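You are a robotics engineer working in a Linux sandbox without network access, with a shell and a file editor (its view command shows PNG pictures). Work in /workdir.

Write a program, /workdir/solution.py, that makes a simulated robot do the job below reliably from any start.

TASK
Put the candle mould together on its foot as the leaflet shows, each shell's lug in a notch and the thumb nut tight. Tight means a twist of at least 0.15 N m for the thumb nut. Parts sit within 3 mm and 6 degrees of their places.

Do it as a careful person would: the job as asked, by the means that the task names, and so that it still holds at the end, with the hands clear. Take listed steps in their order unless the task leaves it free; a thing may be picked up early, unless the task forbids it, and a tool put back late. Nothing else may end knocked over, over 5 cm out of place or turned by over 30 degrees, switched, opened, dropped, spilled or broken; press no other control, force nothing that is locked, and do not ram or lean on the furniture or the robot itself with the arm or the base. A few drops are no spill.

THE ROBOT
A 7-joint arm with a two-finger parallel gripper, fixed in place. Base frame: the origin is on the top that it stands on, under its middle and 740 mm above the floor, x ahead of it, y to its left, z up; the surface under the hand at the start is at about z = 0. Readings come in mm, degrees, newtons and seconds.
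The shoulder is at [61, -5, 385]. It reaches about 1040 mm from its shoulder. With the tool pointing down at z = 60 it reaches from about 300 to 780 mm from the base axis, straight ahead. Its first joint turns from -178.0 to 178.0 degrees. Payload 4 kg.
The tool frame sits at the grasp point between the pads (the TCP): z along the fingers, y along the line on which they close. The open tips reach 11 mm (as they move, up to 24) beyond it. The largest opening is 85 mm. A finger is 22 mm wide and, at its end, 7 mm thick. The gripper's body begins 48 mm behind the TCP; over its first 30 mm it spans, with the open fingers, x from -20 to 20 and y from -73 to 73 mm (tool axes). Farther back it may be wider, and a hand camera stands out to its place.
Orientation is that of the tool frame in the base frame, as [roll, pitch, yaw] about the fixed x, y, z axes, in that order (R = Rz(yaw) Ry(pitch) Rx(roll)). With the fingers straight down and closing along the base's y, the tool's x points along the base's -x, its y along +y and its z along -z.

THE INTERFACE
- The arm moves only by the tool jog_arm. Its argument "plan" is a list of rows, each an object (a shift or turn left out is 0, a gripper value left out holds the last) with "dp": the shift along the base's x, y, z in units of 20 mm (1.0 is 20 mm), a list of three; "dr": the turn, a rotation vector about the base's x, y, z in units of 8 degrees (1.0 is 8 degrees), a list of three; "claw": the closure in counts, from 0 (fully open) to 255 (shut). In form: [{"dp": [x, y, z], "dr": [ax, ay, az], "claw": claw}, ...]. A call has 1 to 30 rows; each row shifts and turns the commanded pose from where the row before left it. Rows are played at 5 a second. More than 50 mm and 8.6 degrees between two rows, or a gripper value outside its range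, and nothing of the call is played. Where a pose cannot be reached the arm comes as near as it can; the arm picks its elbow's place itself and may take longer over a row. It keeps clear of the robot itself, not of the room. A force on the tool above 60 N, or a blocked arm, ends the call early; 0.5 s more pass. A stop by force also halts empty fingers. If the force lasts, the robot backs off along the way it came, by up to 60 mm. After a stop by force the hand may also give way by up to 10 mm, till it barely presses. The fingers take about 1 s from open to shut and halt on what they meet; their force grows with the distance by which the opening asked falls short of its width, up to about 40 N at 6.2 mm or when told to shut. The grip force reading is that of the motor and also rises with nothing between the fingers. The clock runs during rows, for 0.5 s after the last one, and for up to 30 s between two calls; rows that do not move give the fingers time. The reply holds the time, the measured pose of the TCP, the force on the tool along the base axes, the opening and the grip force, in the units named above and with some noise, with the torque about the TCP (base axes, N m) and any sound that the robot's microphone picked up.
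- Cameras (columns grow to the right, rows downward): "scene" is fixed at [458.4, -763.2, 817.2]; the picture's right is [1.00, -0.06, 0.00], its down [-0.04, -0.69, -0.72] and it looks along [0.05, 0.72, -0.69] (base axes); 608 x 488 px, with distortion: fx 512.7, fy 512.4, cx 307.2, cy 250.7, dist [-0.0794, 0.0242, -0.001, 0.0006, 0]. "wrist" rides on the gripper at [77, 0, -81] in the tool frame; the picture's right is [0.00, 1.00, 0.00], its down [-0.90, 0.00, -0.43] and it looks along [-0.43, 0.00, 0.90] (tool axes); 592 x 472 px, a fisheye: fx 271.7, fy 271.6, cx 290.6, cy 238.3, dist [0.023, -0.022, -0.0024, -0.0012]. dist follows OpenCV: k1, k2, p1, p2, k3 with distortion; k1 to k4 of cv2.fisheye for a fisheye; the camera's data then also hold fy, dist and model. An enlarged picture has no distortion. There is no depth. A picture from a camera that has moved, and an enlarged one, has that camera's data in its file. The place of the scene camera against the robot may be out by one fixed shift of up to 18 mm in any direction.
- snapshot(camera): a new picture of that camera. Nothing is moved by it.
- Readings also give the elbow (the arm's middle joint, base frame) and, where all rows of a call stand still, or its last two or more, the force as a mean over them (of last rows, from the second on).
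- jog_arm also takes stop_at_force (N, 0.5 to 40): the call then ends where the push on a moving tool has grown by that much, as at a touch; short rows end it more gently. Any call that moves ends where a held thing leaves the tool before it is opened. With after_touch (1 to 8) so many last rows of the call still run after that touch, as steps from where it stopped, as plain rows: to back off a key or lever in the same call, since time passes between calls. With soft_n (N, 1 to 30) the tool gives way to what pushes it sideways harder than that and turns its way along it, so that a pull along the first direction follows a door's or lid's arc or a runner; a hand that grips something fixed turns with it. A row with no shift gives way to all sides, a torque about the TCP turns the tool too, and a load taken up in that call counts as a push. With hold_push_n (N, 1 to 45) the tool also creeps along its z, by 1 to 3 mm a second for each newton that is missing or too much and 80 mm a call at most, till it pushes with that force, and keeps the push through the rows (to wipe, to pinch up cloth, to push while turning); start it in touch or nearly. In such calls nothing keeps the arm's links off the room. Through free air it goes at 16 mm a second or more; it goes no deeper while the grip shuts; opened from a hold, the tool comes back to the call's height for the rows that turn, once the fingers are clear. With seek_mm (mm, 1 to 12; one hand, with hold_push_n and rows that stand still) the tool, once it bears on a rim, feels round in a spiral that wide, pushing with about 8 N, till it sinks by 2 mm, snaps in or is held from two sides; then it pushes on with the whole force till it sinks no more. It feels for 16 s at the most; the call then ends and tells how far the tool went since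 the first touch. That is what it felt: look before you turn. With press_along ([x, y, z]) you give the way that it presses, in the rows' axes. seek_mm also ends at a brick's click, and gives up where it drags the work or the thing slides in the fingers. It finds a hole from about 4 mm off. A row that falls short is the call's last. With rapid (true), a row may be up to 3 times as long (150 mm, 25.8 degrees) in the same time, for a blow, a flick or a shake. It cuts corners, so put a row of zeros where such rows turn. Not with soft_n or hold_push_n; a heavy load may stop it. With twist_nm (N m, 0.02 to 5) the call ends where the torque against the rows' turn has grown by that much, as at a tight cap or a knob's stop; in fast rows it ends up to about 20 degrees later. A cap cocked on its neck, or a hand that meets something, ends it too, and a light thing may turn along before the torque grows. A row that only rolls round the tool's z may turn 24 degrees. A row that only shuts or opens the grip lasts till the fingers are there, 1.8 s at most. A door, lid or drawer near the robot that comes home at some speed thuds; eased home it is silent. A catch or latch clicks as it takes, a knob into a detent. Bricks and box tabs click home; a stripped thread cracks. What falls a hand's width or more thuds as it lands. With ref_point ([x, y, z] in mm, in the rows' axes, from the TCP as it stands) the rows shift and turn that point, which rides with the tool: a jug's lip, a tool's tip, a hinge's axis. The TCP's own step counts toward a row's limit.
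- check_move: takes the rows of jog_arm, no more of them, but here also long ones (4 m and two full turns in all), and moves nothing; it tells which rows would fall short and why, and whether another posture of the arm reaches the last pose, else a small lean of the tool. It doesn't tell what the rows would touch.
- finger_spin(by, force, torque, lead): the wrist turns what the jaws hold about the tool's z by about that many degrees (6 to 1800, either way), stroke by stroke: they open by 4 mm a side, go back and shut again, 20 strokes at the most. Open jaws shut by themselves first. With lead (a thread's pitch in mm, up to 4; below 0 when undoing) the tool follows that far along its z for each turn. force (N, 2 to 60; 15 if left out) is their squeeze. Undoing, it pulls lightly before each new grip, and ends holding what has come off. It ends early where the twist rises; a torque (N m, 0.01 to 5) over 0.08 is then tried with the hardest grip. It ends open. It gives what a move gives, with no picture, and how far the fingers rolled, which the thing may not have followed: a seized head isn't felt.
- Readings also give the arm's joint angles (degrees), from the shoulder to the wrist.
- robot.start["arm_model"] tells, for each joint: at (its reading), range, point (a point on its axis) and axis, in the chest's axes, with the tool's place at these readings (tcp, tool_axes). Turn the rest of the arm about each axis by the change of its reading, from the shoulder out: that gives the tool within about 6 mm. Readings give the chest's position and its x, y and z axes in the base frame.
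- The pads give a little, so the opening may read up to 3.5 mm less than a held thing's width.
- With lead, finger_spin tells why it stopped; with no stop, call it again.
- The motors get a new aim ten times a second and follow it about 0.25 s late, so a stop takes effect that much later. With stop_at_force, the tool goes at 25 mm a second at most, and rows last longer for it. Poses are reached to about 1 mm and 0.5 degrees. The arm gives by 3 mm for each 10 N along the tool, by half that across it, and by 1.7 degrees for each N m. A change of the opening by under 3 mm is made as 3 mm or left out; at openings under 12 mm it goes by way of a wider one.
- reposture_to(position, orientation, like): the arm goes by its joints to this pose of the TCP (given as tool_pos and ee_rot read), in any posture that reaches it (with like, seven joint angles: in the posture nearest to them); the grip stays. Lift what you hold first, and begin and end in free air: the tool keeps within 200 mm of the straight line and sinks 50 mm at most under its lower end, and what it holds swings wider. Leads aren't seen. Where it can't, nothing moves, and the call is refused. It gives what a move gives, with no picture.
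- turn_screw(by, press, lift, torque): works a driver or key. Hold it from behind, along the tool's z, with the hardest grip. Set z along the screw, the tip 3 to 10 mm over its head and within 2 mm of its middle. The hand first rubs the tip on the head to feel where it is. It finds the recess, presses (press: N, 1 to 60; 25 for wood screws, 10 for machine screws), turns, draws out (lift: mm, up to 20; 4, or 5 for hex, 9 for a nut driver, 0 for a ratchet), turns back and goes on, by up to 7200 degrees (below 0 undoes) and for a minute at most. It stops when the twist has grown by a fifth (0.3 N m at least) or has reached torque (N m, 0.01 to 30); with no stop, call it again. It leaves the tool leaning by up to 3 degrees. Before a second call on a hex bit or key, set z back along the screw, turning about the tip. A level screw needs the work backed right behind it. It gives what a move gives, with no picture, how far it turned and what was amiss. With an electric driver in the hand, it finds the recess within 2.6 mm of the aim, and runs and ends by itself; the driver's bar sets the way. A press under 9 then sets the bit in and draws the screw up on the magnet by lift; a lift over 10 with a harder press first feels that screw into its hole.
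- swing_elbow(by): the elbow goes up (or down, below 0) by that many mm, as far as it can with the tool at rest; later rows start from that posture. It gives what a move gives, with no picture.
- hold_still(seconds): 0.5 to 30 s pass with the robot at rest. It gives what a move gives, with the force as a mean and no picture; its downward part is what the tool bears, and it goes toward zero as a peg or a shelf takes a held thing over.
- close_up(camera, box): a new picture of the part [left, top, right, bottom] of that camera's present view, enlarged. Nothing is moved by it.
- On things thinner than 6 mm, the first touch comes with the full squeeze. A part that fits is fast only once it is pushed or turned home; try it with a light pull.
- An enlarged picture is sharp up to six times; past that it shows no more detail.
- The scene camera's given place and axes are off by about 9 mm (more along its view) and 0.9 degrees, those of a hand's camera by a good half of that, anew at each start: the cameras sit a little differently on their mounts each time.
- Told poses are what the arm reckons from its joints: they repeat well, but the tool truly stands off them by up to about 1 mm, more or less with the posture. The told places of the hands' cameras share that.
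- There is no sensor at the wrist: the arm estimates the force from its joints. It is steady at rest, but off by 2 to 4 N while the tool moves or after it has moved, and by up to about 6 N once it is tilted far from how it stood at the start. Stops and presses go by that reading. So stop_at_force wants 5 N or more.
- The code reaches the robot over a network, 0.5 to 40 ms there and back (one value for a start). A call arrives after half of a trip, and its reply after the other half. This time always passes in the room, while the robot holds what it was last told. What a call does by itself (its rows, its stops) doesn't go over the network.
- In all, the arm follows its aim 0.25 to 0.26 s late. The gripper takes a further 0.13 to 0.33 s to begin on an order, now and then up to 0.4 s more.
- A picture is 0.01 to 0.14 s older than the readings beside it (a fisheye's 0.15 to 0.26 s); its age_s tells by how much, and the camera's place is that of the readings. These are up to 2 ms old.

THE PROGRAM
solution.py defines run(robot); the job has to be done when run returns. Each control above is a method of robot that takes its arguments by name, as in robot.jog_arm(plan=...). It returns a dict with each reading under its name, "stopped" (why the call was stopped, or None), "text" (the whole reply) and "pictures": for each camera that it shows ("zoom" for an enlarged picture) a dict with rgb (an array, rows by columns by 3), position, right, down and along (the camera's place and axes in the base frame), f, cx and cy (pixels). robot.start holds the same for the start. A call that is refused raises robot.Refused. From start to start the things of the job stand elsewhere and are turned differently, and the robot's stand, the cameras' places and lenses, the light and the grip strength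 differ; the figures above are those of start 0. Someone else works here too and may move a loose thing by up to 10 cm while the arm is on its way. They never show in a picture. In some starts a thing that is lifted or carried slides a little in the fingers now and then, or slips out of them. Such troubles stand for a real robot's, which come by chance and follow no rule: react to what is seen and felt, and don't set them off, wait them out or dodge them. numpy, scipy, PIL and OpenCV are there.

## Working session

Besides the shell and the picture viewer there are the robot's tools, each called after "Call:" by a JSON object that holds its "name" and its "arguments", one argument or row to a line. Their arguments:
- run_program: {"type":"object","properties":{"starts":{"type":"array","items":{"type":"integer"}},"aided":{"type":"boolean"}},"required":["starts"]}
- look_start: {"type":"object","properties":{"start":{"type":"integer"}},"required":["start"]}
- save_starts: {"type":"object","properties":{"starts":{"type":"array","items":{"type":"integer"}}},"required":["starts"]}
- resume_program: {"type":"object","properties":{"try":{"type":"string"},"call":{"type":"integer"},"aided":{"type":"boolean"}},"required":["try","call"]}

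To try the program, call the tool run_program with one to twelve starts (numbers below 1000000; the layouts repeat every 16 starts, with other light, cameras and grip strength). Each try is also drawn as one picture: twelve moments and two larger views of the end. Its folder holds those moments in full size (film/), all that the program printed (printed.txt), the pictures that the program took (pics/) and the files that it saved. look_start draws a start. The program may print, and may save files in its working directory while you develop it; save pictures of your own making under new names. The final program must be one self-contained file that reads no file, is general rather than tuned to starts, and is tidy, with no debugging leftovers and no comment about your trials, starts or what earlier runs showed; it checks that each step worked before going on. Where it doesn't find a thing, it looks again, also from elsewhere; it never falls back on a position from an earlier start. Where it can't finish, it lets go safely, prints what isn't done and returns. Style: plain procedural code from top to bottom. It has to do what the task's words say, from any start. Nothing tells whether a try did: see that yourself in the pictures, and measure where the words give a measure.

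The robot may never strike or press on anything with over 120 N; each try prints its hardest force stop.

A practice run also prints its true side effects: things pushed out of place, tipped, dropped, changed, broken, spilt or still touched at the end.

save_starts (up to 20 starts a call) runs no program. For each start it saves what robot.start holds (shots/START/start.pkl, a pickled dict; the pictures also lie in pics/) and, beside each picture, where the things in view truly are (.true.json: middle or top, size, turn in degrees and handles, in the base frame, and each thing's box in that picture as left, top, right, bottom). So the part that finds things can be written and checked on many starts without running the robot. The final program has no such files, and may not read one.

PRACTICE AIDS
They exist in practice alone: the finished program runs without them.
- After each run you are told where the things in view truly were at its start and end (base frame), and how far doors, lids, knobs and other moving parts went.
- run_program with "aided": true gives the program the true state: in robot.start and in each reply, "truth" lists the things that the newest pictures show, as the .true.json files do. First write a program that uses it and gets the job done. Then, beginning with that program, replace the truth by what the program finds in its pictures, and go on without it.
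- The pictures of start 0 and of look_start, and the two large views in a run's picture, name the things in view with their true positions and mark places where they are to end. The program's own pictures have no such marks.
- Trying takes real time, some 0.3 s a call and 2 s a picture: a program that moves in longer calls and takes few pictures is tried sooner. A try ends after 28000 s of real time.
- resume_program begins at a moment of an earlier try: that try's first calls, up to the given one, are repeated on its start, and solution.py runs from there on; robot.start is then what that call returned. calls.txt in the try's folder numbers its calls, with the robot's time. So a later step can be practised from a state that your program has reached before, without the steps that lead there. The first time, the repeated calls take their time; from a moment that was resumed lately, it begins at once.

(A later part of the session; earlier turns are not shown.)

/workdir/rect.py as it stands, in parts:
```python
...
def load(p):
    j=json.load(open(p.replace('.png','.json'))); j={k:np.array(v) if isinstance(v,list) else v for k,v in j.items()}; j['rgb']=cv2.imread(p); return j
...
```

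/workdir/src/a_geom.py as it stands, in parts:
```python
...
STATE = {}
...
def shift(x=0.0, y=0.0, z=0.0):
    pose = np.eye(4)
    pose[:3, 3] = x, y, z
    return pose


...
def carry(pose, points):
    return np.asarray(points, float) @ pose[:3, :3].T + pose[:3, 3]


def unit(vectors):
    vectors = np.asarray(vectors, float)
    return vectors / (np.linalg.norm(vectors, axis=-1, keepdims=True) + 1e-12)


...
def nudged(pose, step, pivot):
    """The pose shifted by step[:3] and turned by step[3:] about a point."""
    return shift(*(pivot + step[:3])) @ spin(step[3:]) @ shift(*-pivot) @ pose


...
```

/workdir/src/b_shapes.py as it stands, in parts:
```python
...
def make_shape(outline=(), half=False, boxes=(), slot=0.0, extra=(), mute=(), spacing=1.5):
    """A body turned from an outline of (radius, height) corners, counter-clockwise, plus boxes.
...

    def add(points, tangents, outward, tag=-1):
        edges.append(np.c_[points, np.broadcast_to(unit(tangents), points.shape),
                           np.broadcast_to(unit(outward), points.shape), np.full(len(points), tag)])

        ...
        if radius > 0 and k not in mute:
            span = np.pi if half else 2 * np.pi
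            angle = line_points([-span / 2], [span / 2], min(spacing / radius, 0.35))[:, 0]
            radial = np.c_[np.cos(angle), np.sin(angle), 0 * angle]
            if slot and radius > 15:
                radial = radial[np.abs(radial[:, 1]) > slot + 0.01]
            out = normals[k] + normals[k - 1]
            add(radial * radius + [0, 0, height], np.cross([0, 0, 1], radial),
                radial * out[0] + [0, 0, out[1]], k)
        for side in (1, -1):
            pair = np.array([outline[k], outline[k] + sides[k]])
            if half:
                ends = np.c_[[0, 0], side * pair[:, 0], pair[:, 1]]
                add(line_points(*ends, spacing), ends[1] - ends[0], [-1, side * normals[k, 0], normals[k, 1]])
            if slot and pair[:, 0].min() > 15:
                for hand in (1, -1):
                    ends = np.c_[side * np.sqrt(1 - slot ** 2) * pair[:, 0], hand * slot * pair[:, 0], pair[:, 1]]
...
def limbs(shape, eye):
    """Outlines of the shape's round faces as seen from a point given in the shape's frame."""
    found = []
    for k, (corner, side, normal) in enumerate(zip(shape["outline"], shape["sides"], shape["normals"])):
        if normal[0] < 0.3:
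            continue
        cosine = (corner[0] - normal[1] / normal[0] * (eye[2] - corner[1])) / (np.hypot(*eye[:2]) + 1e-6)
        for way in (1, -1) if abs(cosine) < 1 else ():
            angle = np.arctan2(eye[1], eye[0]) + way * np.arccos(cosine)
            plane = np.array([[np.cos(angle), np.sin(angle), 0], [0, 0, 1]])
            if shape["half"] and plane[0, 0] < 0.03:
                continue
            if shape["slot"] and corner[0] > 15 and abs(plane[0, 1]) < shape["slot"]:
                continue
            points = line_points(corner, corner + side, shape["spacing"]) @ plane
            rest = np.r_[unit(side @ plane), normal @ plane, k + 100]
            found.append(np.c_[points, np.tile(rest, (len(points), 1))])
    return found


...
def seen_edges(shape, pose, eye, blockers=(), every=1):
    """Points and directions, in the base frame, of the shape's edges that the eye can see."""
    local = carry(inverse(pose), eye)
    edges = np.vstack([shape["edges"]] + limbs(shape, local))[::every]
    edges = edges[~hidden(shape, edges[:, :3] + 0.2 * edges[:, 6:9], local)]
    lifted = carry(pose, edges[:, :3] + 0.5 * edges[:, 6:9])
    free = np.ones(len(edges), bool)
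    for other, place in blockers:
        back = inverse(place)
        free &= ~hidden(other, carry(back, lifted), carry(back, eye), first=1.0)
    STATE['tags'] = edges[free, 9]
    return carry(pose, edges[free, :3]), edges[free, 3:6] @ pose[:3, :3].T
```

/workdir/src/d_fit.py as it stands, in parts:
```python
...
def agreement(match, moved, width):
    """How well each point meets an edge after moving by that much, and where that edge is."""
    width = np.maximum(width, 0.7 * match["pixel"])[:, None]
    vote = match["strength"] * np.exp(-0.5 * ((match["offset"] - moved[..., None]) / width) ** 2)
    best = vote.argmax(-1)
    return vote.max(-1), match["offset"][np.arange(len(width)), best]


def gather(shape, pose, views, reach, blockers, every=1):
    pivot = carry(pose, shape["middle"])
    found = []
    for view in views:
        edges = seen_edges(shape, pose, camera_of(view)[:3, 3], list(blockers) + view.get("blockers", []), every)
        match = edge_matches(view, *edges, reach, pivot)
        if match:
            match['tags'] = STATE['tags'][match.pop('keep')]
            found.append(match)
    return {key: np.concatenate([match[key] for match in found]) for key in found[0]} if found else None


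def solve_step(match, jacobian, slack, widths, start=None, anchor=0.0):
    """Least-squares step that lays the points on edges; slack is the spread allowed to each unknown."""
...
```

```bash
cd /workdir && cat dev/hooks.py dev/e3.py dev/load.py dev/vis.py dev/lv.py
```

```text
import pickle as _pk
_LOG=[]
def trace(*a):
    print('[%.0f]'%STATE['reading']['time'],*[np.round(x,2).tolist() if isinstance(x,(np.ndarray,float,np.floating)) else x for x in a],flush=True)
def keep_view(view):
    _LOG.append({'pic':{k:v for k,v in view.items() if k not in('blockers','slopes')},'tag':STATE.get('tag',''),'pos':STATE['reading']['tool_pos'],'rot':STATE['reading']['ee_rot'],'q':STATE['reading']['joint angles'],'mount':STATE['mount'].copy(),'t':STATE['reading']['time']})
def save_log(): _pk.dump(_LOG,open('log.pkl','wb'))
def begin(robot):
    STATE.clear(); STATE.update(robot=robot,reading=robot.start,held=None,bias=np.zeros(6),mount=MOUNT.copy(),lens=robot.start['pictures']['wrist']); read_arm(robot.start)
def truth_pose(t): return shift(t['centre'][0],t['centre'][1],t['foot_top_z'][0])@rot_z(t['yaw'])
def truth_obstacles(truth,skip=()):
    ob=own_stand()+[table_top(1.0)]
    for t in truth:
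        if t['name'] in skip: continue
        if 'size' not in t: ob.append(post(shift(*t['centre'][:2]),95,0,70,0)); continue
        P=truth_pose(t); h=np.array(t['size'])/2
        if 'leaflet' in t['name']: ob+=[block(P@shift(0,-96,0)@rot_x(-28),(-210,-2,0),(210,4,302),15),block(P,(-210,-96,0),(210,96,4),5)]
        elif 'foot' in t['name']: ob+=[block(P,(-58,-58,0),(58,58,12),2),post(P,31,0,30,1),post(P,2.5,0,162,3)]
        else: ob.append(block(P,(-h[0],-h[1],0),(h[0],h[1],2*h[2]),3))
    return ob
SHAPES={}
def look(P,dist,slant,az,ob,spread=40):
    H=eye_poses(P,[dist],[slant],az+np.arange(-spread,spread+1,10),(0,10,20,-10,-20))
    H=H[clearance(H,hand_points(opening()),ob)>8]
    if not len(H): return False
    i,q=postures(H); ok=arm_clearance(q,ob)>0; i,q=i[ok],q[ok]
    for k in np.argsort(posture_cost(q))[:3]:
        if travel(q[k],ob): call('jog_arm',plan=[{}]*2); return True
    return False
def run(robot):
    begin(robot); T=robot.start['truth']; ob=truth_obstacles(T); N={t['name']:t for t in T}
    try:
        P=truth_pose(N['mould foot']); y=heading(P[:3,3])
        for d,s,az in ((330,15,0),(300,40,90),(210,50,90),(200,55,180),(330,50,200),(220,45,270),(230,30,0)):
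            if look(carry(P,[0,0,80]),d,s,y+az,ob):
                STATE['tag']='foot'; zoom_on(carry(P,[0,0,20]),50); zoom_on(carry(P,[0,0,150]),20); trace('bias',STATE['bias'])
        H=hand_pose()
        for d in ([0,0,30],[.3,0,0],[0,.3,0],[0,0,.3],[-.6,0,0],[10,0,0],[-10,0,0],[0,0,0]):
            H=shift(*d)@H; move_to(H); trace(d,'err',hand_pose()[:3,3]-H[:3,3],turn_between(H,hand_pose()),STATE['reading']['wrist_force'])
        for t in T:
            n=t['name']
            if 'size' not in t or n in('mould foot','candle mould leaflet') or 'tray' in n: continue
            c=np.array(t['centre']); y=heading(c)
            if n=='mould shell': vs=[(210,55,t['yaw']+a) for a in (0,100,180)]
            else: vs=[(150,12,y),(150,50,y+100),(170,68,y+180),(170,68,y)]
            for d,s,az in vs:
                ok=look(c,d,s,az,ob,70); trace(n,d,s,ok)
                if ok: STATE['tag']=n; zoom_on(c,max(t['size'])*.55+9)
    finally: save_log()
import glob as _g
for _f in sorted(_g.glob('/workdir/src/[a-z]_*.py'))+['/workdir/dev/hooks.py','/workdir/dev/vis.py']: exec(compile(open(_f).read(),_f,'exec'))
NOM=MOUNT
def trace(*a): print(*[np.round(x,2).tolist() if isinstance(x,(np.ndarray,float,np.floating)) else x for x in a],flush=True)
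def logview(e):
    v=toview(e); v['blockers']=finger_blockers(v['hand'],e['pic'].get('width',e.get('w',85))); return v
import pickle,sys,os
sys.path.insert(0,'/workdir/dev')
from lv import sheet
NOM=np.eye(4); NOM[:3,3]=[77,0,-82]; NOM[:3,:3]=np.array([[0,1,0],[-0.9026,0,-0.4305],[-0.4305,0,0.9026]]).T
def toview(e,src='cam'):
    v=dict(e['pic']); C=np.eye(4); u,_,w=np.linalg.svd(np.array([v['right'],v['down'],v['along']]).T); C[:3,:3]=u@w; C[:3,3]=v['position']
    H=np.eye(4); H[:3,:3]=Rotation.from_euler('xyz',e['rot'],degrees=True).as_matrix(); H[:3,3]=e['pos']
    v['hand']=C@inverse(NOM) if src=='cam' else H; v['tag']=e['tag']; return v
def overlay(view,items,blockers=(),rad=1):
    im=view['rgb'].copy(); cam=camera_of(view)
    for shape,pose in items:
        P,_=seen_edges(shape,pose,cam[:3,3],list(blockers)+view.get('blockers',[]))
        for u in to_pixels(view,carry(inverse(cam),P)):
            if abs(u).max()<5000: cv2.circle(im,(int(u[0]*16),int(u[1]*16)),int(rad*16),(0,255,0) if im[...,1].mean()<2*im[...,0].mean() else (255,0,255),-1,cv2.LINE_AA,4)
    return im
np.set_printoptions(suppress=True,precision=2,linewidth=170)
def geofit(build,par,free,poses,groups,mount_free=True,slack=(5,5,5,.01,.01,3),widths=(4,3,2,1.5,1,.7,.5,.3,.2,.15,.12),geo_from=3,verbose=True):
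    "build(par)->shape ; groups: list of view lists, one pose each"
    par=dict(par); poses=list(poses)
    for it,w in enumerate(widths):
        sh=build(par); n=len(poses); rows=[]; ms=[]
        pert=[]
        for k in free:
            p2=dict(par); p2[k]+=1e-4; pert.append(build(p2))
        for gi,(pose,views) in enumerate(zip(poses,groups)):
            pivot=carry(pose,sh['middle'])
            for v in views:
                eye=camera_of(v)[:3,3]; loc=carry(inverse(pose),eye)
                E=np.vstack([sh['edges']]+limbs(sh,loc)); D=[]
                for s2 in pert:
                    E2=np.vstack([s2['edges']]+limbs(s2,loc))
                    D.append((E2[:,:3]-E[:,:3])/1e-4 if len(E2)==len(E) else np.zeros((len(E),3)))
                D=np.array(D).reshape(len(pert),len(E),3); D[np.abs(D).max(2)>20]=0
                ok=~hidden(sh,E[:,:3]+.2*E[:,6:9],loc)
                for o,pl in v.get('blockers',[]): ok&=~hidden(o,carry(inverse(pl)@pose,E[:,:3]),carry(inverse(pl),eye),1.0)
                E=E[ok]; D=D[:,ok]
                m=edge_matches(v,carry(pose,E[:,:3]),E[:,3:6]@pose[:3,:3].T,max(2.5*w,.8),pivot)
                if m is None: continue
                kp=m.pop('keep'); J=np.zeros((kp.sum(),6*n+6+len(free))); J[:,6*gi:6*gi+6]=m['by_pose']; J[:,6*n:6*n+6]=m['by_mount']
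                J[:,6*n+6:]=np.einsum('knj,nj->nk',D[:,kp]@pose[:3,:3].T,m['by_pose'][:,:3])
                rows.append(J); ms.append(m)
        M={k:np.concatenate([m[k] for m in ms]) for k in ms[0]}; J=np.vstack(rows)
        sl=list(slack)*n+([5]*3+[.6]*3 if mount_free else [1e-4]*6)+[1 if it>=geo_from else 1e-4]*len(free)
        st=solve_step(M,J,sl,[w]*6)
        for gi in range(n): poses[gi]=nudged(poses[gi],st[6*gi:6*gi+6],carry(poses[gi],sh['middle']))
        STATE['mount']=STATE['mount']@shift(*st[6*n:6*n+3])@spin(st[6*n+3:6*n+6])
        for k,d in zip(free,st[6*n+6:]): par[k]+=d
        sc=agreement(M,J@st,.2)[0].mean()
    if verbose:
        D=inverse(NOM)@STATE['mount']
        print('score %.3f'%sc,'mount',STATE['mount'][:3,3],turn_between(np.eye(4),D),{k:round(float(par[k]),2) for k in free})
        for p in poses: print('  pose',p[:3,3],'yaw %.2f lean %.2f'%(heading(p[:3,0]),lean(p)))
    return par,poses
def ortho(v,z,rng,s,grid=50):
    X,Y=np.meshgrid(np.arange(rng[0],rng[1],1/s),np.arange(rng[3],rng[2],-1/s)); P=np.stack([X,Y,0*X+z],-1)
    u=to_pixels(v,carry(inverse(camera_of(v)),P)).astype('f4'); im=cv2.remap(v['rgb'],u[...,0],u[...,1],cv2.INTER_CUBIC)
    if grid:
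        for a in range(int(np.ceil(rng[0]/grid))*grid,int(rng[1]),grid): x=int((a-rng[0])*s); im[::4,x]=(255,0,0); cv2.putText(im,str(a),(x-8,10),0,.33,(255,255,0))
        for a in range(int(np.floor(rng[2]/grid)+1)*grid,int(rng[3]),grid): x=int((rng[3]-a)*s); im[x,::4]=(255,0,0); cv2.putText(im,str(a),(0,x),0,.35,(255,255,0))
    return im
import pickle,sys,cv2,numpy as np
def sheet(ims,out,cols,scale=1):
    ims=[cv2.resize(i,None,fx=scale,fy=scale,interpolation=cv2.INTER_AREA if scale<1 else cv2.INTER_CUBIC) if scale!=1 else i for i in ims]
    w=max(i.shape[1] for i in ims);h=max(i.shape[0] for i in ims);rows=(len(ims)+cols-1)//cols
    M=np.zeros((h*rows,w*cols,3),np.uint8)
    for k,i in enumerate(ims): M[(k//cols)*h:(k//cols)*h+i.shape[0],(k%cols)*w:(k%cols)*w+i.shape[1]]=i
    cv2.imwrite(out,M[...,::-1])
if __name__=='__main__':
    L=pickle.load(open(sys.argv[1],'rb')); tags=sys.argv[2].split(','); ims=[]
    for i,e in enumerate(L):
        if e['tag'] in tags or tags==['all'] or str(i) in tags:
            im=e['pic']['rgb'].copy(); cv2.putText(im,f"{i} {e['tag']}",(5,22),0,0.8,(255,0,255),2); ims.append(im)
    sheet(ims,'/workdir/pics/v.png',int(sys.argv[3]),float(sys.argv[4]) if len(sys.argv)>4 else 1)
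```

View /workdir/start0/pics/000_scene.png

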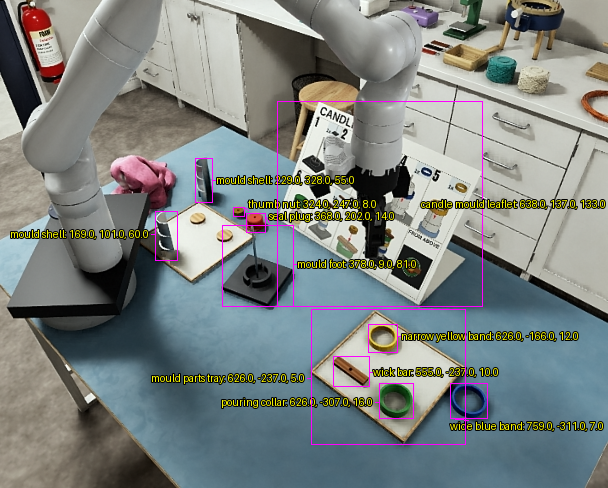

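```bash
cd /workdir && cat dev/m5.py dev/m6.py dev/m7.py; cat lst.py; ls shots/0 shots/0/pics; python3 -c "
import json;d=json.load(open('shots/0/pics/000_scene.true.json'));
for t in d: print(t)"
```

```text
exec(open('/workdir/dev/load.py').read())
L=pickle.load(open('runs/009_start3/log.pkl','rb')); STATE['mount']=pickle.load(open('dev/mount3_cam.pkl','rb'))
def plug(p): return make_shape([(p['rh'],0),(p['rf'],0),(p['rf'],p['hf']),(p['r'],p['hf']),(p['r'],p['hc']),(p['rt'],p['h']),(p['rh'],p['h'])],spacing=1)
def band(p): return make_shape([(p['ri'],0),(p['ro'],0),(p['ro'],p['h']),(p['rc'],p['h']),(p['ri'],p['hc'])],spacing=1)
def collar(p): return make_shape([(23.5,0),(p['rb'],0),(p['ro'],p['h']),(p['rt'],p['h']),(p['ri'],p['hi']),(p['ri'],p['hi']-2),(23.5,p['hi']-2)],spacing=1)
def nut(p): return make_shape([(2.5,0),(p['rb'],0),(p['rb'],p['hb']),(p['r'],p['hb']),(p['r'],p['h']),(p['rh'],p['h']),(2.5,p['h']-1)],spacing=1)
def shell(p): return make_shape([(p['ri'],0),(p['r0'],0),(p['r0'],p['f0']),(p['rf'],p['f0']),(p['rf'],p['f1']),(p['r1'],p['f1']),(p['r1'],p['s0']),(p['rs'],p['s1']),(p['r2'],p['s1']),(p['r2'],p['t0']),(p['rt'],p['h']),(p['ri'],p['h'])],half=True,boxes=[((21,-p['lw'],0),(p['lx'],p['lw'],p['lh']))],spacing=1)
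jobs=[('seal plug',plug,dict(rh=3,rf=23,hf=3,r=19.7,hc=25,rt=17.7,h=27),(230,407,6.5,0)),
('wide blue band',band,dict(ri=26,ro=30,h=14,rc=27,hc=13),(322,-159,6.5,0)),
('narrow yellow band',band,dict(ri=23.5,ro=28,h=14,rc=24.5,hc=13),(326,-59,6.5,0)),
('pouring collar',collar,dict(rb=28,ro=29.5,h=21,rt=26,ri=20,hi=10),(226,-247,1.5,0)),
('thumb nut',nut,dict(rb=7,hb=5,r=13.3,h=15,rh=3.2),(345,550,3,0))]
ims=[]
for n,b,par,(x,y,z,yaw) in jobs:
    V=[logview(e) for e in L if e['tag']==n][:4 if n!='thumb nut' else 3]
    sl=(5,5,5,1,1,.01) if n!='thumb nut' else (5,5,5,10,10,.01)
    p,(pose,)=geofit(b,par,list(par),[shift(x,y,z)],[V],mount_free=False,slack=sl,widths=(3,2,1.5,1,1,.7,.7,.5,.5,.5,.3,.3,.3,.2,.2,.2),geo_from=3)
    ims+=[overlay(v,[(b(p),pose)],rad=1) for v in V[:3]]
sheet(ims,'pics/v.png',5,0.66)
exec(open('/workdir/dev/m5.py').read().split('jobs=')[0])
def band(p): return make_shape([(p['rb'],0),(p['ro'],0),(p['ro'],14),(p['rt'],14)],spacing=1)
ims=[];raw=[]
for n,par,(x,y,z) in (('wide blue band',dict(rb=26.9,ro=30.2,rt=27.1),(322.16,-158.82,5.84)),('narrow yellow band',dict(rb=23.6,ro=28,rt=24),(326.3,-59.2,5.56))):
    V=[logview(e) for e in L if e['tag']==n]
    p,(pose,)=geofit(band,par,list(par),[shift(x,y,z)],[V],mount_free=False,slack=(5,5,5,1,1,.01),widths=(.7,.5,.5,.3,.3,.3,.2,.2,.2),geo_from=1)
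    raw+=[cv2.resize((255*(V[1]['rgb'][260:520,80:340]/255.)**.7).astype('u1'),(592,592),interpolation=cv2.INTER_CUBIC)]
def shell(p): return make_shape([(p['ri'],0),(p['r0'],0),(p['r0'],p['f0']),(p['rf'],p['f0']),(p['rf'],p['f1']),(p['r1'],p['f1']),(p['r1b'],p['s0']),(p['rs'],p['s1']),(p['r2'],p['s1']),(p['r2b'],p['t0']),(p['rt'],p['h']),(p['ri'],p['h'])],half=True,boxes=[((21,-p['lw'],0),(p['lx'],p['lw'],p['lh']))],spacing=1)
par=dict(ri=20,r0=23,f0=31,rf=29.5,f1=34,r1=26,r1b=26,s0=73,rs=25,s1=74,r2=23,r2b=23,t0=109,rt=22,h=110,lw=2.5,lx=30,lh=20)
V=[logview(e) for e in L if e['tag']=='mould shell']
P=[shift(143,323,1)@rot_z(-35)@shift(-15),shift(403,469,1)@rot_z(128)@shift(-15)]
p,P=geofit(shell,par,list(par),P,[V[:3],V[3:]],mount_free=False,slack=(5,5,.5,.3,.3,3),widths=(3,2,2,2,1.5,1.5,1,1,.7,.7,.5,.5,.5,.3,.3,.3,.2,.2,.2),geo_from=2)
ims=[overlay(v,[(shell(p),P[k//3])],rad=.8) for k,v in enumerate(V)]
L9=pickle.load(open('runs/005_start9/log.pkl','rb')); STATE['mount']=pickle.load(open('dev/mount9_cam.pkl','rb'))
V9=[logview(e) for e in L9 if e['tag'].startswith('shell')]
p,P=geofit(shell,p,list(par),[shift(320,114,1)@rot_z(57)@shift(-15)],[V9],mount_free=True,slack=(5,5,.5,.3,.3,3),widths=(3,2,2,1.5,1.5,1,1,.7,.7,.7,.5,.5,.5,.3,.3,.3,.2,.2,.2),geo_from=4)
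sheet(raw+[ims[0],ims[2]]+[overlay(V9[k],[(shell(p),P[0])],rad=.8) for k in (1,3,8,9)],'pics/v.png',4,0.82)
exec(open('/workdir/dev/m5.py').read().split('jobs=')[0])
def foot(p):
    return make_shape([(0,p['h']-1),(31,p['h']-1),(31,p['h']),(31,p['t']),(25,p['t']),(23.5,p['t']-1.5),(23.5,p['h']),(2.5,p['h']),(2.5,p['th']),(2.5,160.5),(1.5,162),(0,162)],slot=0.171,mute=(1,),boxes=[((-57,-57,0),(57,57,p['hp']))])
def shell(p): return make_shape([(p['ri'],0),(p['r'],0),(p['r'],p['f0']),(p['rf'],p['f0']),(p['rf'],p['f1']),(p['r1'],p['f1']),(p['r1'],p['s0']),(p['rs'],p['s1']),(p['r'],p['s1']),(p['r'],p['t0']),(p['rt'],p['h']),(p['ri'],p['h'])],half=True,boxes=[((21,-p['lw'],0),(p['lx'],p['lw'],p['lh']))],spacing=1)
par=dict(ri=20,r=23,f0=35,rf=29.5,f1=38,r1=26,s0=74.5,rs=25,s1=76,t0=108.5,rt=22,h=110,lw=2.75,lx=30,lh=20)
V=[logview(e) for e in L if e['tag']=='mould shell']
P=[shift(131.25,332.46,1)@rot_z(-35),shift(412.77,458.07,1.2)@rot_z(128)]
p,P=geofit(shell,par,list(par),P,[V[:3],V[3:]],mount_free=False,slack=(5,5,.5,.3,.3,3),widths=(1,.7,.7,.5,.5,.5,.4,.3,.3,.3,.2,.2,.2),geo_from=3)
ims=[overlay(v,[(shell(p),P[k//3])],rad=.6)[100:500,100:500] for k,v in enumerate(V)]
def bar(p): return make_shape([],boxes=[((-p['l'],-p['w'],0),(p['l'],p['w'],p['h']))],spacing=1,extra=[(np.c_[p['r']*np.cos(a),p['r']*np.sin(a),0*a+p['h']],np.c_[-np.sin(a),np.cos(a),0*a],[0,0,1]) for a in [np.arange(0,6.28,.3)]])
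Vb=[logview(e) for e in L if e['tag']=='wick bar']; pb=dict(l=36,w=9,h=9,r=3)
pb,Pb=geofit(bar,pb,list(pb),[shift(226,-55,5.5)@rot_z(-92)],[Vb],mount_free=False,slack=(5,5,.5,.3,.3,3),widths=(2,1,.7,.5,.5,.3,.3,.2,.2))
ims=[cv2.resize(i,(592,592)) for i in (ims[0],ims[3],ims[5])]+[overlay(Vb[0],[(bar(pb),Pb[0])])]
L9=pickle.load(open('runs/005_start9/log.pkl','rb')); STATE['mount']=pickle.load(open('dev/mount9_cam.pkl','rb'))
pf=dict(h=13.6,t=30.6,th=141.5,hp=12.2)
geofit(foot,pf,[],[shift(365.3,-88,1)@rot_z(-117)],[[logview(e) for e in L9 if e['tag'] in('socket','tip')]],widths=(2,1,1,.7,.5,.5,.3,.3,.2,.2))
V9=[logview(e) for e in L9 if e['tag'].startswith('shell')]
p,P=geofit(shell,par,list(par),[shift(320,114,1)@rot_z(57)@shift(-15)],[V9],mount_free=False,slack=(5,5,2,.3,.3,3),widths=(3,2,1.5,1,1,.7,.7,.7,.5,.5,.5,.3,.3,.3,.2,.2,.2),geo_from=8)
sheet(ims+[overlay(V9[k],[(shell(p),P[0])],rad=.8) for k in (1,3,8,9)],'pics/v.png',4,0.82)
import json,pickle,numpy as np
from PIL import Image
for s in range(16):
    d=pickle.load(open(f'shots/{s}/start.pkl','rb'))
    print('START',s,d['tool_pos'],d['ee_rot'],d.get('joint angles'),d.get('chest position'))
    t=json.load(open(f'shots/{s}/pics/000_scene.true.json'))
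    for th in t['things']: print('   ',th['name'],th.get('centre'),th.get('yaw'),th.get('tilt'), 'r=%.0f'%np.hypot(*th['centre'][:2]) if 'size' in th else th)
d=pickle.load(open(f'shots/0/start.pkl','rb'))
for k,v in d.items():
    if k!='pictures': print(k,':',v)
    else:
        for c,p in v.items(): print(c,{a:(b if a!='rgb' else b.shape) for a,b in p.items()})
for g in range(4):
    im=Image.new('RGB',(608*2,488*2))
    for i in range(4):
        im.paste(Image.open(f'shots/{g*4+i}/pics/000_scene.png'),((i%2)*608,(i//2)*488))
    im.save(f'pics/sc{g}.png')
shots/0:
pics
start.pkl

shots/0/pics:
000_scene.json
000_scene.png
000_scene.true.json
000_wrist.json
000_wrist.png
000_wrist.true.json
time_s
things
```

```bash
cd /workdir && cat > src/c_parts.py <<'EOF'


# ---------------------------------------------------------------- the mould's parts

def band_shape(bore, outer):
    return make_shape([(bore + 0.6, 0), (outer, 0), (outer, 14), (bore + 0.6, 14), (bore, 13.2), (bore, 0.8)],
                      mute=(4, 5))


def bar_shape():
    angle = np.arange(0, 2 * np.pi, 0.35)
    radial = np.c_[np.cos(angle), np.sin(angle), 0 * angle]
    hole = [(3.18 * radial + [0, 0, height], np.cross([0, 0, 1], radial), [0, 0, way]) for height, way in ((9, 1), (0, -1))]
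    return make_shape(boxes=[((-36, -9, 0), (36, 9, 9))], extra=hole)


ROD_TIP, SOCKET_TOP = 162.0, 30.6
SHELL = make_shape([(19.95, 0), (22.95, 0), (22.95, 34.8), (29.45, 34.8), (29.45, 38.9), (25.9, 38.9), (25.9, 74.2),
                    (25.4, 74.9), (22.95, 74.9), (22.95, 108), (21.9, 109.8), (19.95, 109.8)],
                   half=True, boxes=[((21, -2.8, 0), (30, 2.8, 20))])
SHAPES = {
    "foot": make_shape([(0, 12.6), (31, 12.6), (31, 13.6), (31, SOCKET_TOP), (25, SOCKET_TOP), (23.5, 29.1),
                        (23.5, 13.6), (2.5, 13.6), (2.5, 141.5), (2.5, 160.5), (1.5, ROD_TIP), (0, ROD_TIP)],
                       slot=0.171, mute=(1,), boxes=[((-57, -57, 0), (57, 57, 12.2))]),
    "plug": make_shape([(2.9, 0), (23, 0), (23, 2.55), (19.4, 2.55), (19.4, 24.1), (17, 26.65), (2.9, 26.65)]),
    "first shell": SHELL,
    "second shell": SHELL,
    "blue band": band_shape(26.6, 30.2),
    "yellow band": band_shape(23.6, 28.0),
    "collar": make_shape([(23.5, 0), (27.85, 0), (29.5, 21.25), (25.95, 21.25), (19.9, 9.25), (19.9, 7.25),
                          (23.5, 7.25)]),
    "wick bar": bar_shape(),
    "thumb nut": make_shape([(2.5, 0), (7.1, 0), (7.1, 5), (13.37, 5), (13.37, 15), (3.17, 15), (2.5, 14)],
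                            spacing=1.0),
}

# In the leaflet's order. Heights are those of the part's underside over the foot's underside: seat where it
# ends, entry where it is lined up. hull lists (radius, bottom, top) of cylinders that hold the part.
PARTS = {
    "plug": {"seat": 13.6, "entry": 168.0, "width": 38.8, "hull": [(23, 0, 3), (19.5, 3, 27)]},
    "first shell": {"seat": 16.2, "entry": 46.0, "width": 45.9, "hull": [(30, 0, 39), (26, 39, 75), (23, 75, 110)]},
    "second shell": {"seat": 16.2, "entry": 46.0, "width": 45.9, "hull": [(30, 0, 39), (26, 39, 75), (23, 75, 110)]},
    "blue band": {"seat": 55.1, "entry": 134.0, "width": 60.4, "hull": [(30.2, 0, 14)]},
    "yellow band": {"seat": 91.1, "entry": 134.0, "width": 56.0, "hull": [(28, 0, 14)]},
    "collar": {"seat": 118.8, "entry": 134.0, "width": 59.0, "hull": [(29.5, 0, 21.3)]},
    "wick bar": {"seat": 140.0, "entry": 168.0, "width": 18.0, "hull": []},
    "thumb nut": {"seat": 149.0, "entry": 168.0, "width": 26.7, "hull": [(13.4, 0, 15)]},
}
EOF
python3 - <<'EOF'
import re
p='/workdir/src/b_shapes.py'; s=open(p).read()
s=s.replace("    STATE['tags'] = edges[free, 9]\n","")
s=s.replace("def add(points, tangents, outward, tag=-1):","def add(points, tangents, outward):")
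s=s.replace("np.broadcast_to(unit(outward), points.shape), np.full(len(points), tag)])","np.broadcast_to(unit(outward), points.shape)])")
s=s.replace("radial * out[0] + [0, 0, out[1]], k)","radial * out[0] + [0, 0, out[1]])")
s=s.replace("    for k, (corner, side, normal) in enumerate(zip(shape[\"outline\"], shape[\"sides\"], shape[\"normals\"])):","    for corner, side, normal in zip(shape[\"outline\"], shape[\"sides\"], shape[\"normals\"]):")
s=s.replace("normal @ plane, k + 100]","normal @ plane]")
open(p,'w').write(s)
p='/workdir/src/d_fit.py'; s=open(p).read()
s=s.replace("""            match['tags'] = STATE['tags'][match.pop('keep')]
""","""            match.pop("keep")
""")
s+='''

def refine(shape, pose, views, slack, reach, blockers=(), axes=np.eye(3), finest=0.25):
    """The pose that lays the shape on the views' edges, and the share of its edges that are met.

    slack is the spread allowed to shifts along and turns about the axes; reach is how far off it may start.
    """
    basis, total = np.kron(np.eye(2), axes), np.zeros(6)
    widths = np.geomspace(max(reach, 0.5), finest, 3 + int(np.log2(max(reach, 0.5) / finest)))
    for width in widths:
        match = gather(shape, pose, views, 2.5 * width, blockers, 2 if width > 1 else 1)
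        if match is None or len(match["pixel"]) < 15:
            return pose, 0.0
        jacobian = match["by_pose"] @ basis
        step = solve_step(match, jacobian, slack, [width] * 5, anchor=total)
        pose, total = nudged(pose, basis @ step, carry(pose, shape["middle"])), total + step
    return pose, float(agreement(match, jacobian @ step, finest)[0].mean())


def best_shifts(shape, pose, views, reach, blockers=(), axes=np.eye(3)[:, :2], count=1):
    """The poses, shifted along two axes by up to reach, at which the most edges are met."""
    match = gather(shape, pose, views, 1.3 * reach, blockers, 3)
    if match is None:
        return [pose]
    grid = np.stack(np.meshgrid(*[np.linspace(-reach, reach, 25)] * 2), -1) @ axes.T
    score = agreement(match, grid @ match["by_pose"][:, :3].T, reach / 14)[0].mean(-1)
    peaks = np.flatnonzero(score == ndimage.maximum_filter(score, 3))
    peaks = peaks[np.argsort(-score.ravel()[peaks])[:count]]
    return [shift(*grid.reshape(-1, 3)[k]) @ pose for k in peaks]
'''
open(p,'w').write(s)
EOF
python3 - <<'EOF'
import json
d=json.load(open('/workdir/shots/9/pics/000_scene.true.json'))
for t in d['things']: print(t)
EOF
cat runs/009_start3/printed.txt | head -30; cat runs/009_start3/calls.txt | head -20
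```

```text
{'name': 'mould foot', 'centre': [366.0, -87.0, 81.0], 'size': [115.0, 115.0, 162.0], 'yaw': -117.0, 'tilt': 0, 'foot_top_z': [0.0, 162.0], 'box': [231, 216, 287, 282]}
{'name': 'seal plug', 'centre': [635.0, 65.0, 14.0], 'size': [46.0, 46.0, 27.0], 'yaw': -177.0, 'tilt': 0, 'foot_top_z': [0.0, 27.0], 'box': [147, 350, 172, 375]}
{'name': 'mould shell', 'centre': [506.0, 185.0, 60.0], 'size': [30.0, 59.0, 110.0], 'yaw': -112.0, 'tilt': 0, 'foot_top_z': [5.0, 115.0], 'box': [220, 374, 254, 402]}
{'name': 'mould shell', 'centre': [320.0, 114.0, 55.0], 'size': [30.0, 59.0, 110.0], 'yaw': 57.0, 'tilt': 0, 'foot_top_z': [0.0, 110.0], 'box': [302, 297, 331, 335]}
{'name': 'wide blue band', 'centre': [259.0, -223.0, 7.0], 'size': [60.0, 60.0, 14.0], 'yaw': 33.0, 'tilt': 0, 'foot_top_z': [0.0, 14.0], 'box': [270, 187, 294, 210]}
{'name': 'narrow yellow band', 'centre': [134.0, -351.0, 12.0], 'size': [56.0, 56.0, 14.0], 'yaw': 126.0, 'tilt': 0, 'foot_top_z': [5.0, 19.0], 'box': [298, 138, 319, 156]}
{'name': 'pouring collar', 'centre': [46.0, -272.0, 16.0], 'size': [59.0, 59.0, 21.0], 'yaw': -135.0, 'tilt': 0, 'foot_top_z': [5.0, 26.0], 'box': [341, 146, 363, 169]}
{'name': 'wick bar', 'centre': [36.0, -393.0, 5.0], 'size': [72.0, 18.0, 9.0], 'yaw': -88.0, 'tilt': 0, 'foot_top_z': [0.0, 9.0], 'box': [326, 119, 344, 139]}
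{'name': 'thumb nut', 'centre': [635.0, 201.0, 8.0], 'size': [27.0, 27.0, 15.0], 'yaw': -61.0, 'tilt': 0, 'foot_top_z': [0.0, 15.0], 'box': [169, 419, 185, 435]}
{'name': 'candle mould leaflet', 'centre': [508.0, -237.0, 133.0], 'size': [420.0, 193.0, 265.0], 'yaw': -141.0, 'tilt': 0, 'foot_top_z': [0.0, 265.0], 'box': [52, 75, 263, 318]}
{'name': 'mould parts tray', 'centre': [117.0, -272.0, 5.0], 'size': [210.0, 200.0, 9.0], 'yaw': -135.0, 'tilt': 0, 'foot_top_z': [0.0, 9.0], 'box': [274, 130, 376, 212]}
[6] bias [0.46, 0.76, -0.18, -0.0, -0.04, 0.01]
[8] bias [0.31, 0.64, -0.03, 0.01, -0.0, -0.01]
[11] bias [0.49, 0.29, 0.06, -0.04, 0.0, 0.04]
[16] bias [1.02, 0.68, -0.18, -0.01, -0.02, 0.01]
[27] bias [0.15, 0.97, 0.24, -0.04, -0.04, 0.03]
[29] bias [0.32, 1.23, 0.04, 0.01, 0.01, 0.06]
[42] bias [0.73, 0.32, 0.11, 0.03, 0.02, 0.0]
[43] [0, 0, 30] err [0.5, 0.2, 0.1] [0.0, 0.0, 0.0] [-1.1, -0.1, -1.5]
[44] [0.3, 0, 0] err [0.2, 0.1, -0.1] [0.0, 0.0, 0.0] [-1.1, -0.1, -1.6]
[46] [0, 0.3, 0] err [0.2, -0.2, -0.1] [0.0, 0.0, 0.0] [-1.1, -0.1, -1.5]
[47] [0, 0, 0.3] err [0.2, -0.1, -0.4] [0.0, 0.0, 0.0] [-1.1, -0.1, -1.5]
[48] [-0.6, 0, 0] err [-0.6, 0.0, 0.0] [0.0, 0.0, 0.0] [-1.1, -0.1, -1.7]
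[49] [10, 0, 0] err [0.3, -0.4, 0.1] [0.0, 0.0, 0.0] [-1.5, 0.0, -1.3]
[50] [-10, 0, 0] err [0.0, 0.1, 0.0] [0.0, 0.0, 0.0] [-0.7, 0.0, -0.9]
[51] [0, 0, 0] err [0.0, 0.1, 0.0] [0.0, 0.0, 0.0] [-0.8, 0.0, -0.9]
[54] seal plug 150 12 True
[59] seal plug 150 50 True
[59] seal plug 170 68 False
[64] seal plug 170 68 True
[70] mould shell 210 55 True
[72] mould shell 210 55 True
[74] mould shell 210 55 True
[78] mould shell 210 55 True
[82] mould shell 210 55 True
[89] mould shell 210 55 True
[108] wide blue band 150 12 True
[116] wide blue band 150 50 True
[120] wide blue band 170 68 True
[126] wide blue band 170 68 True
[138] narrow yellow band 150 12 True
1 4.6 s reposture_to
2 5.5 s jog_arm
3 5.5 s close_up
4 5.5 s close_up
5 7.3 s reposture_to
6 8.2 s jog_arm
7 8.2 s close_up
8 8.2 s close_up
9 10.0 s reposture_to
10 10.9 s jog_arm
11 10.9 s close_up
12 10.9 s close_up
13 15.6 s reposture_to
14 16.5 s jog_arm
15 16.5 s close_up
16 16.6 s close_up
17 19.4 s reposture_to
18 22.5 s reposture_to
19 25.7 s reposture_to
20 26.6 s jog_arm
```

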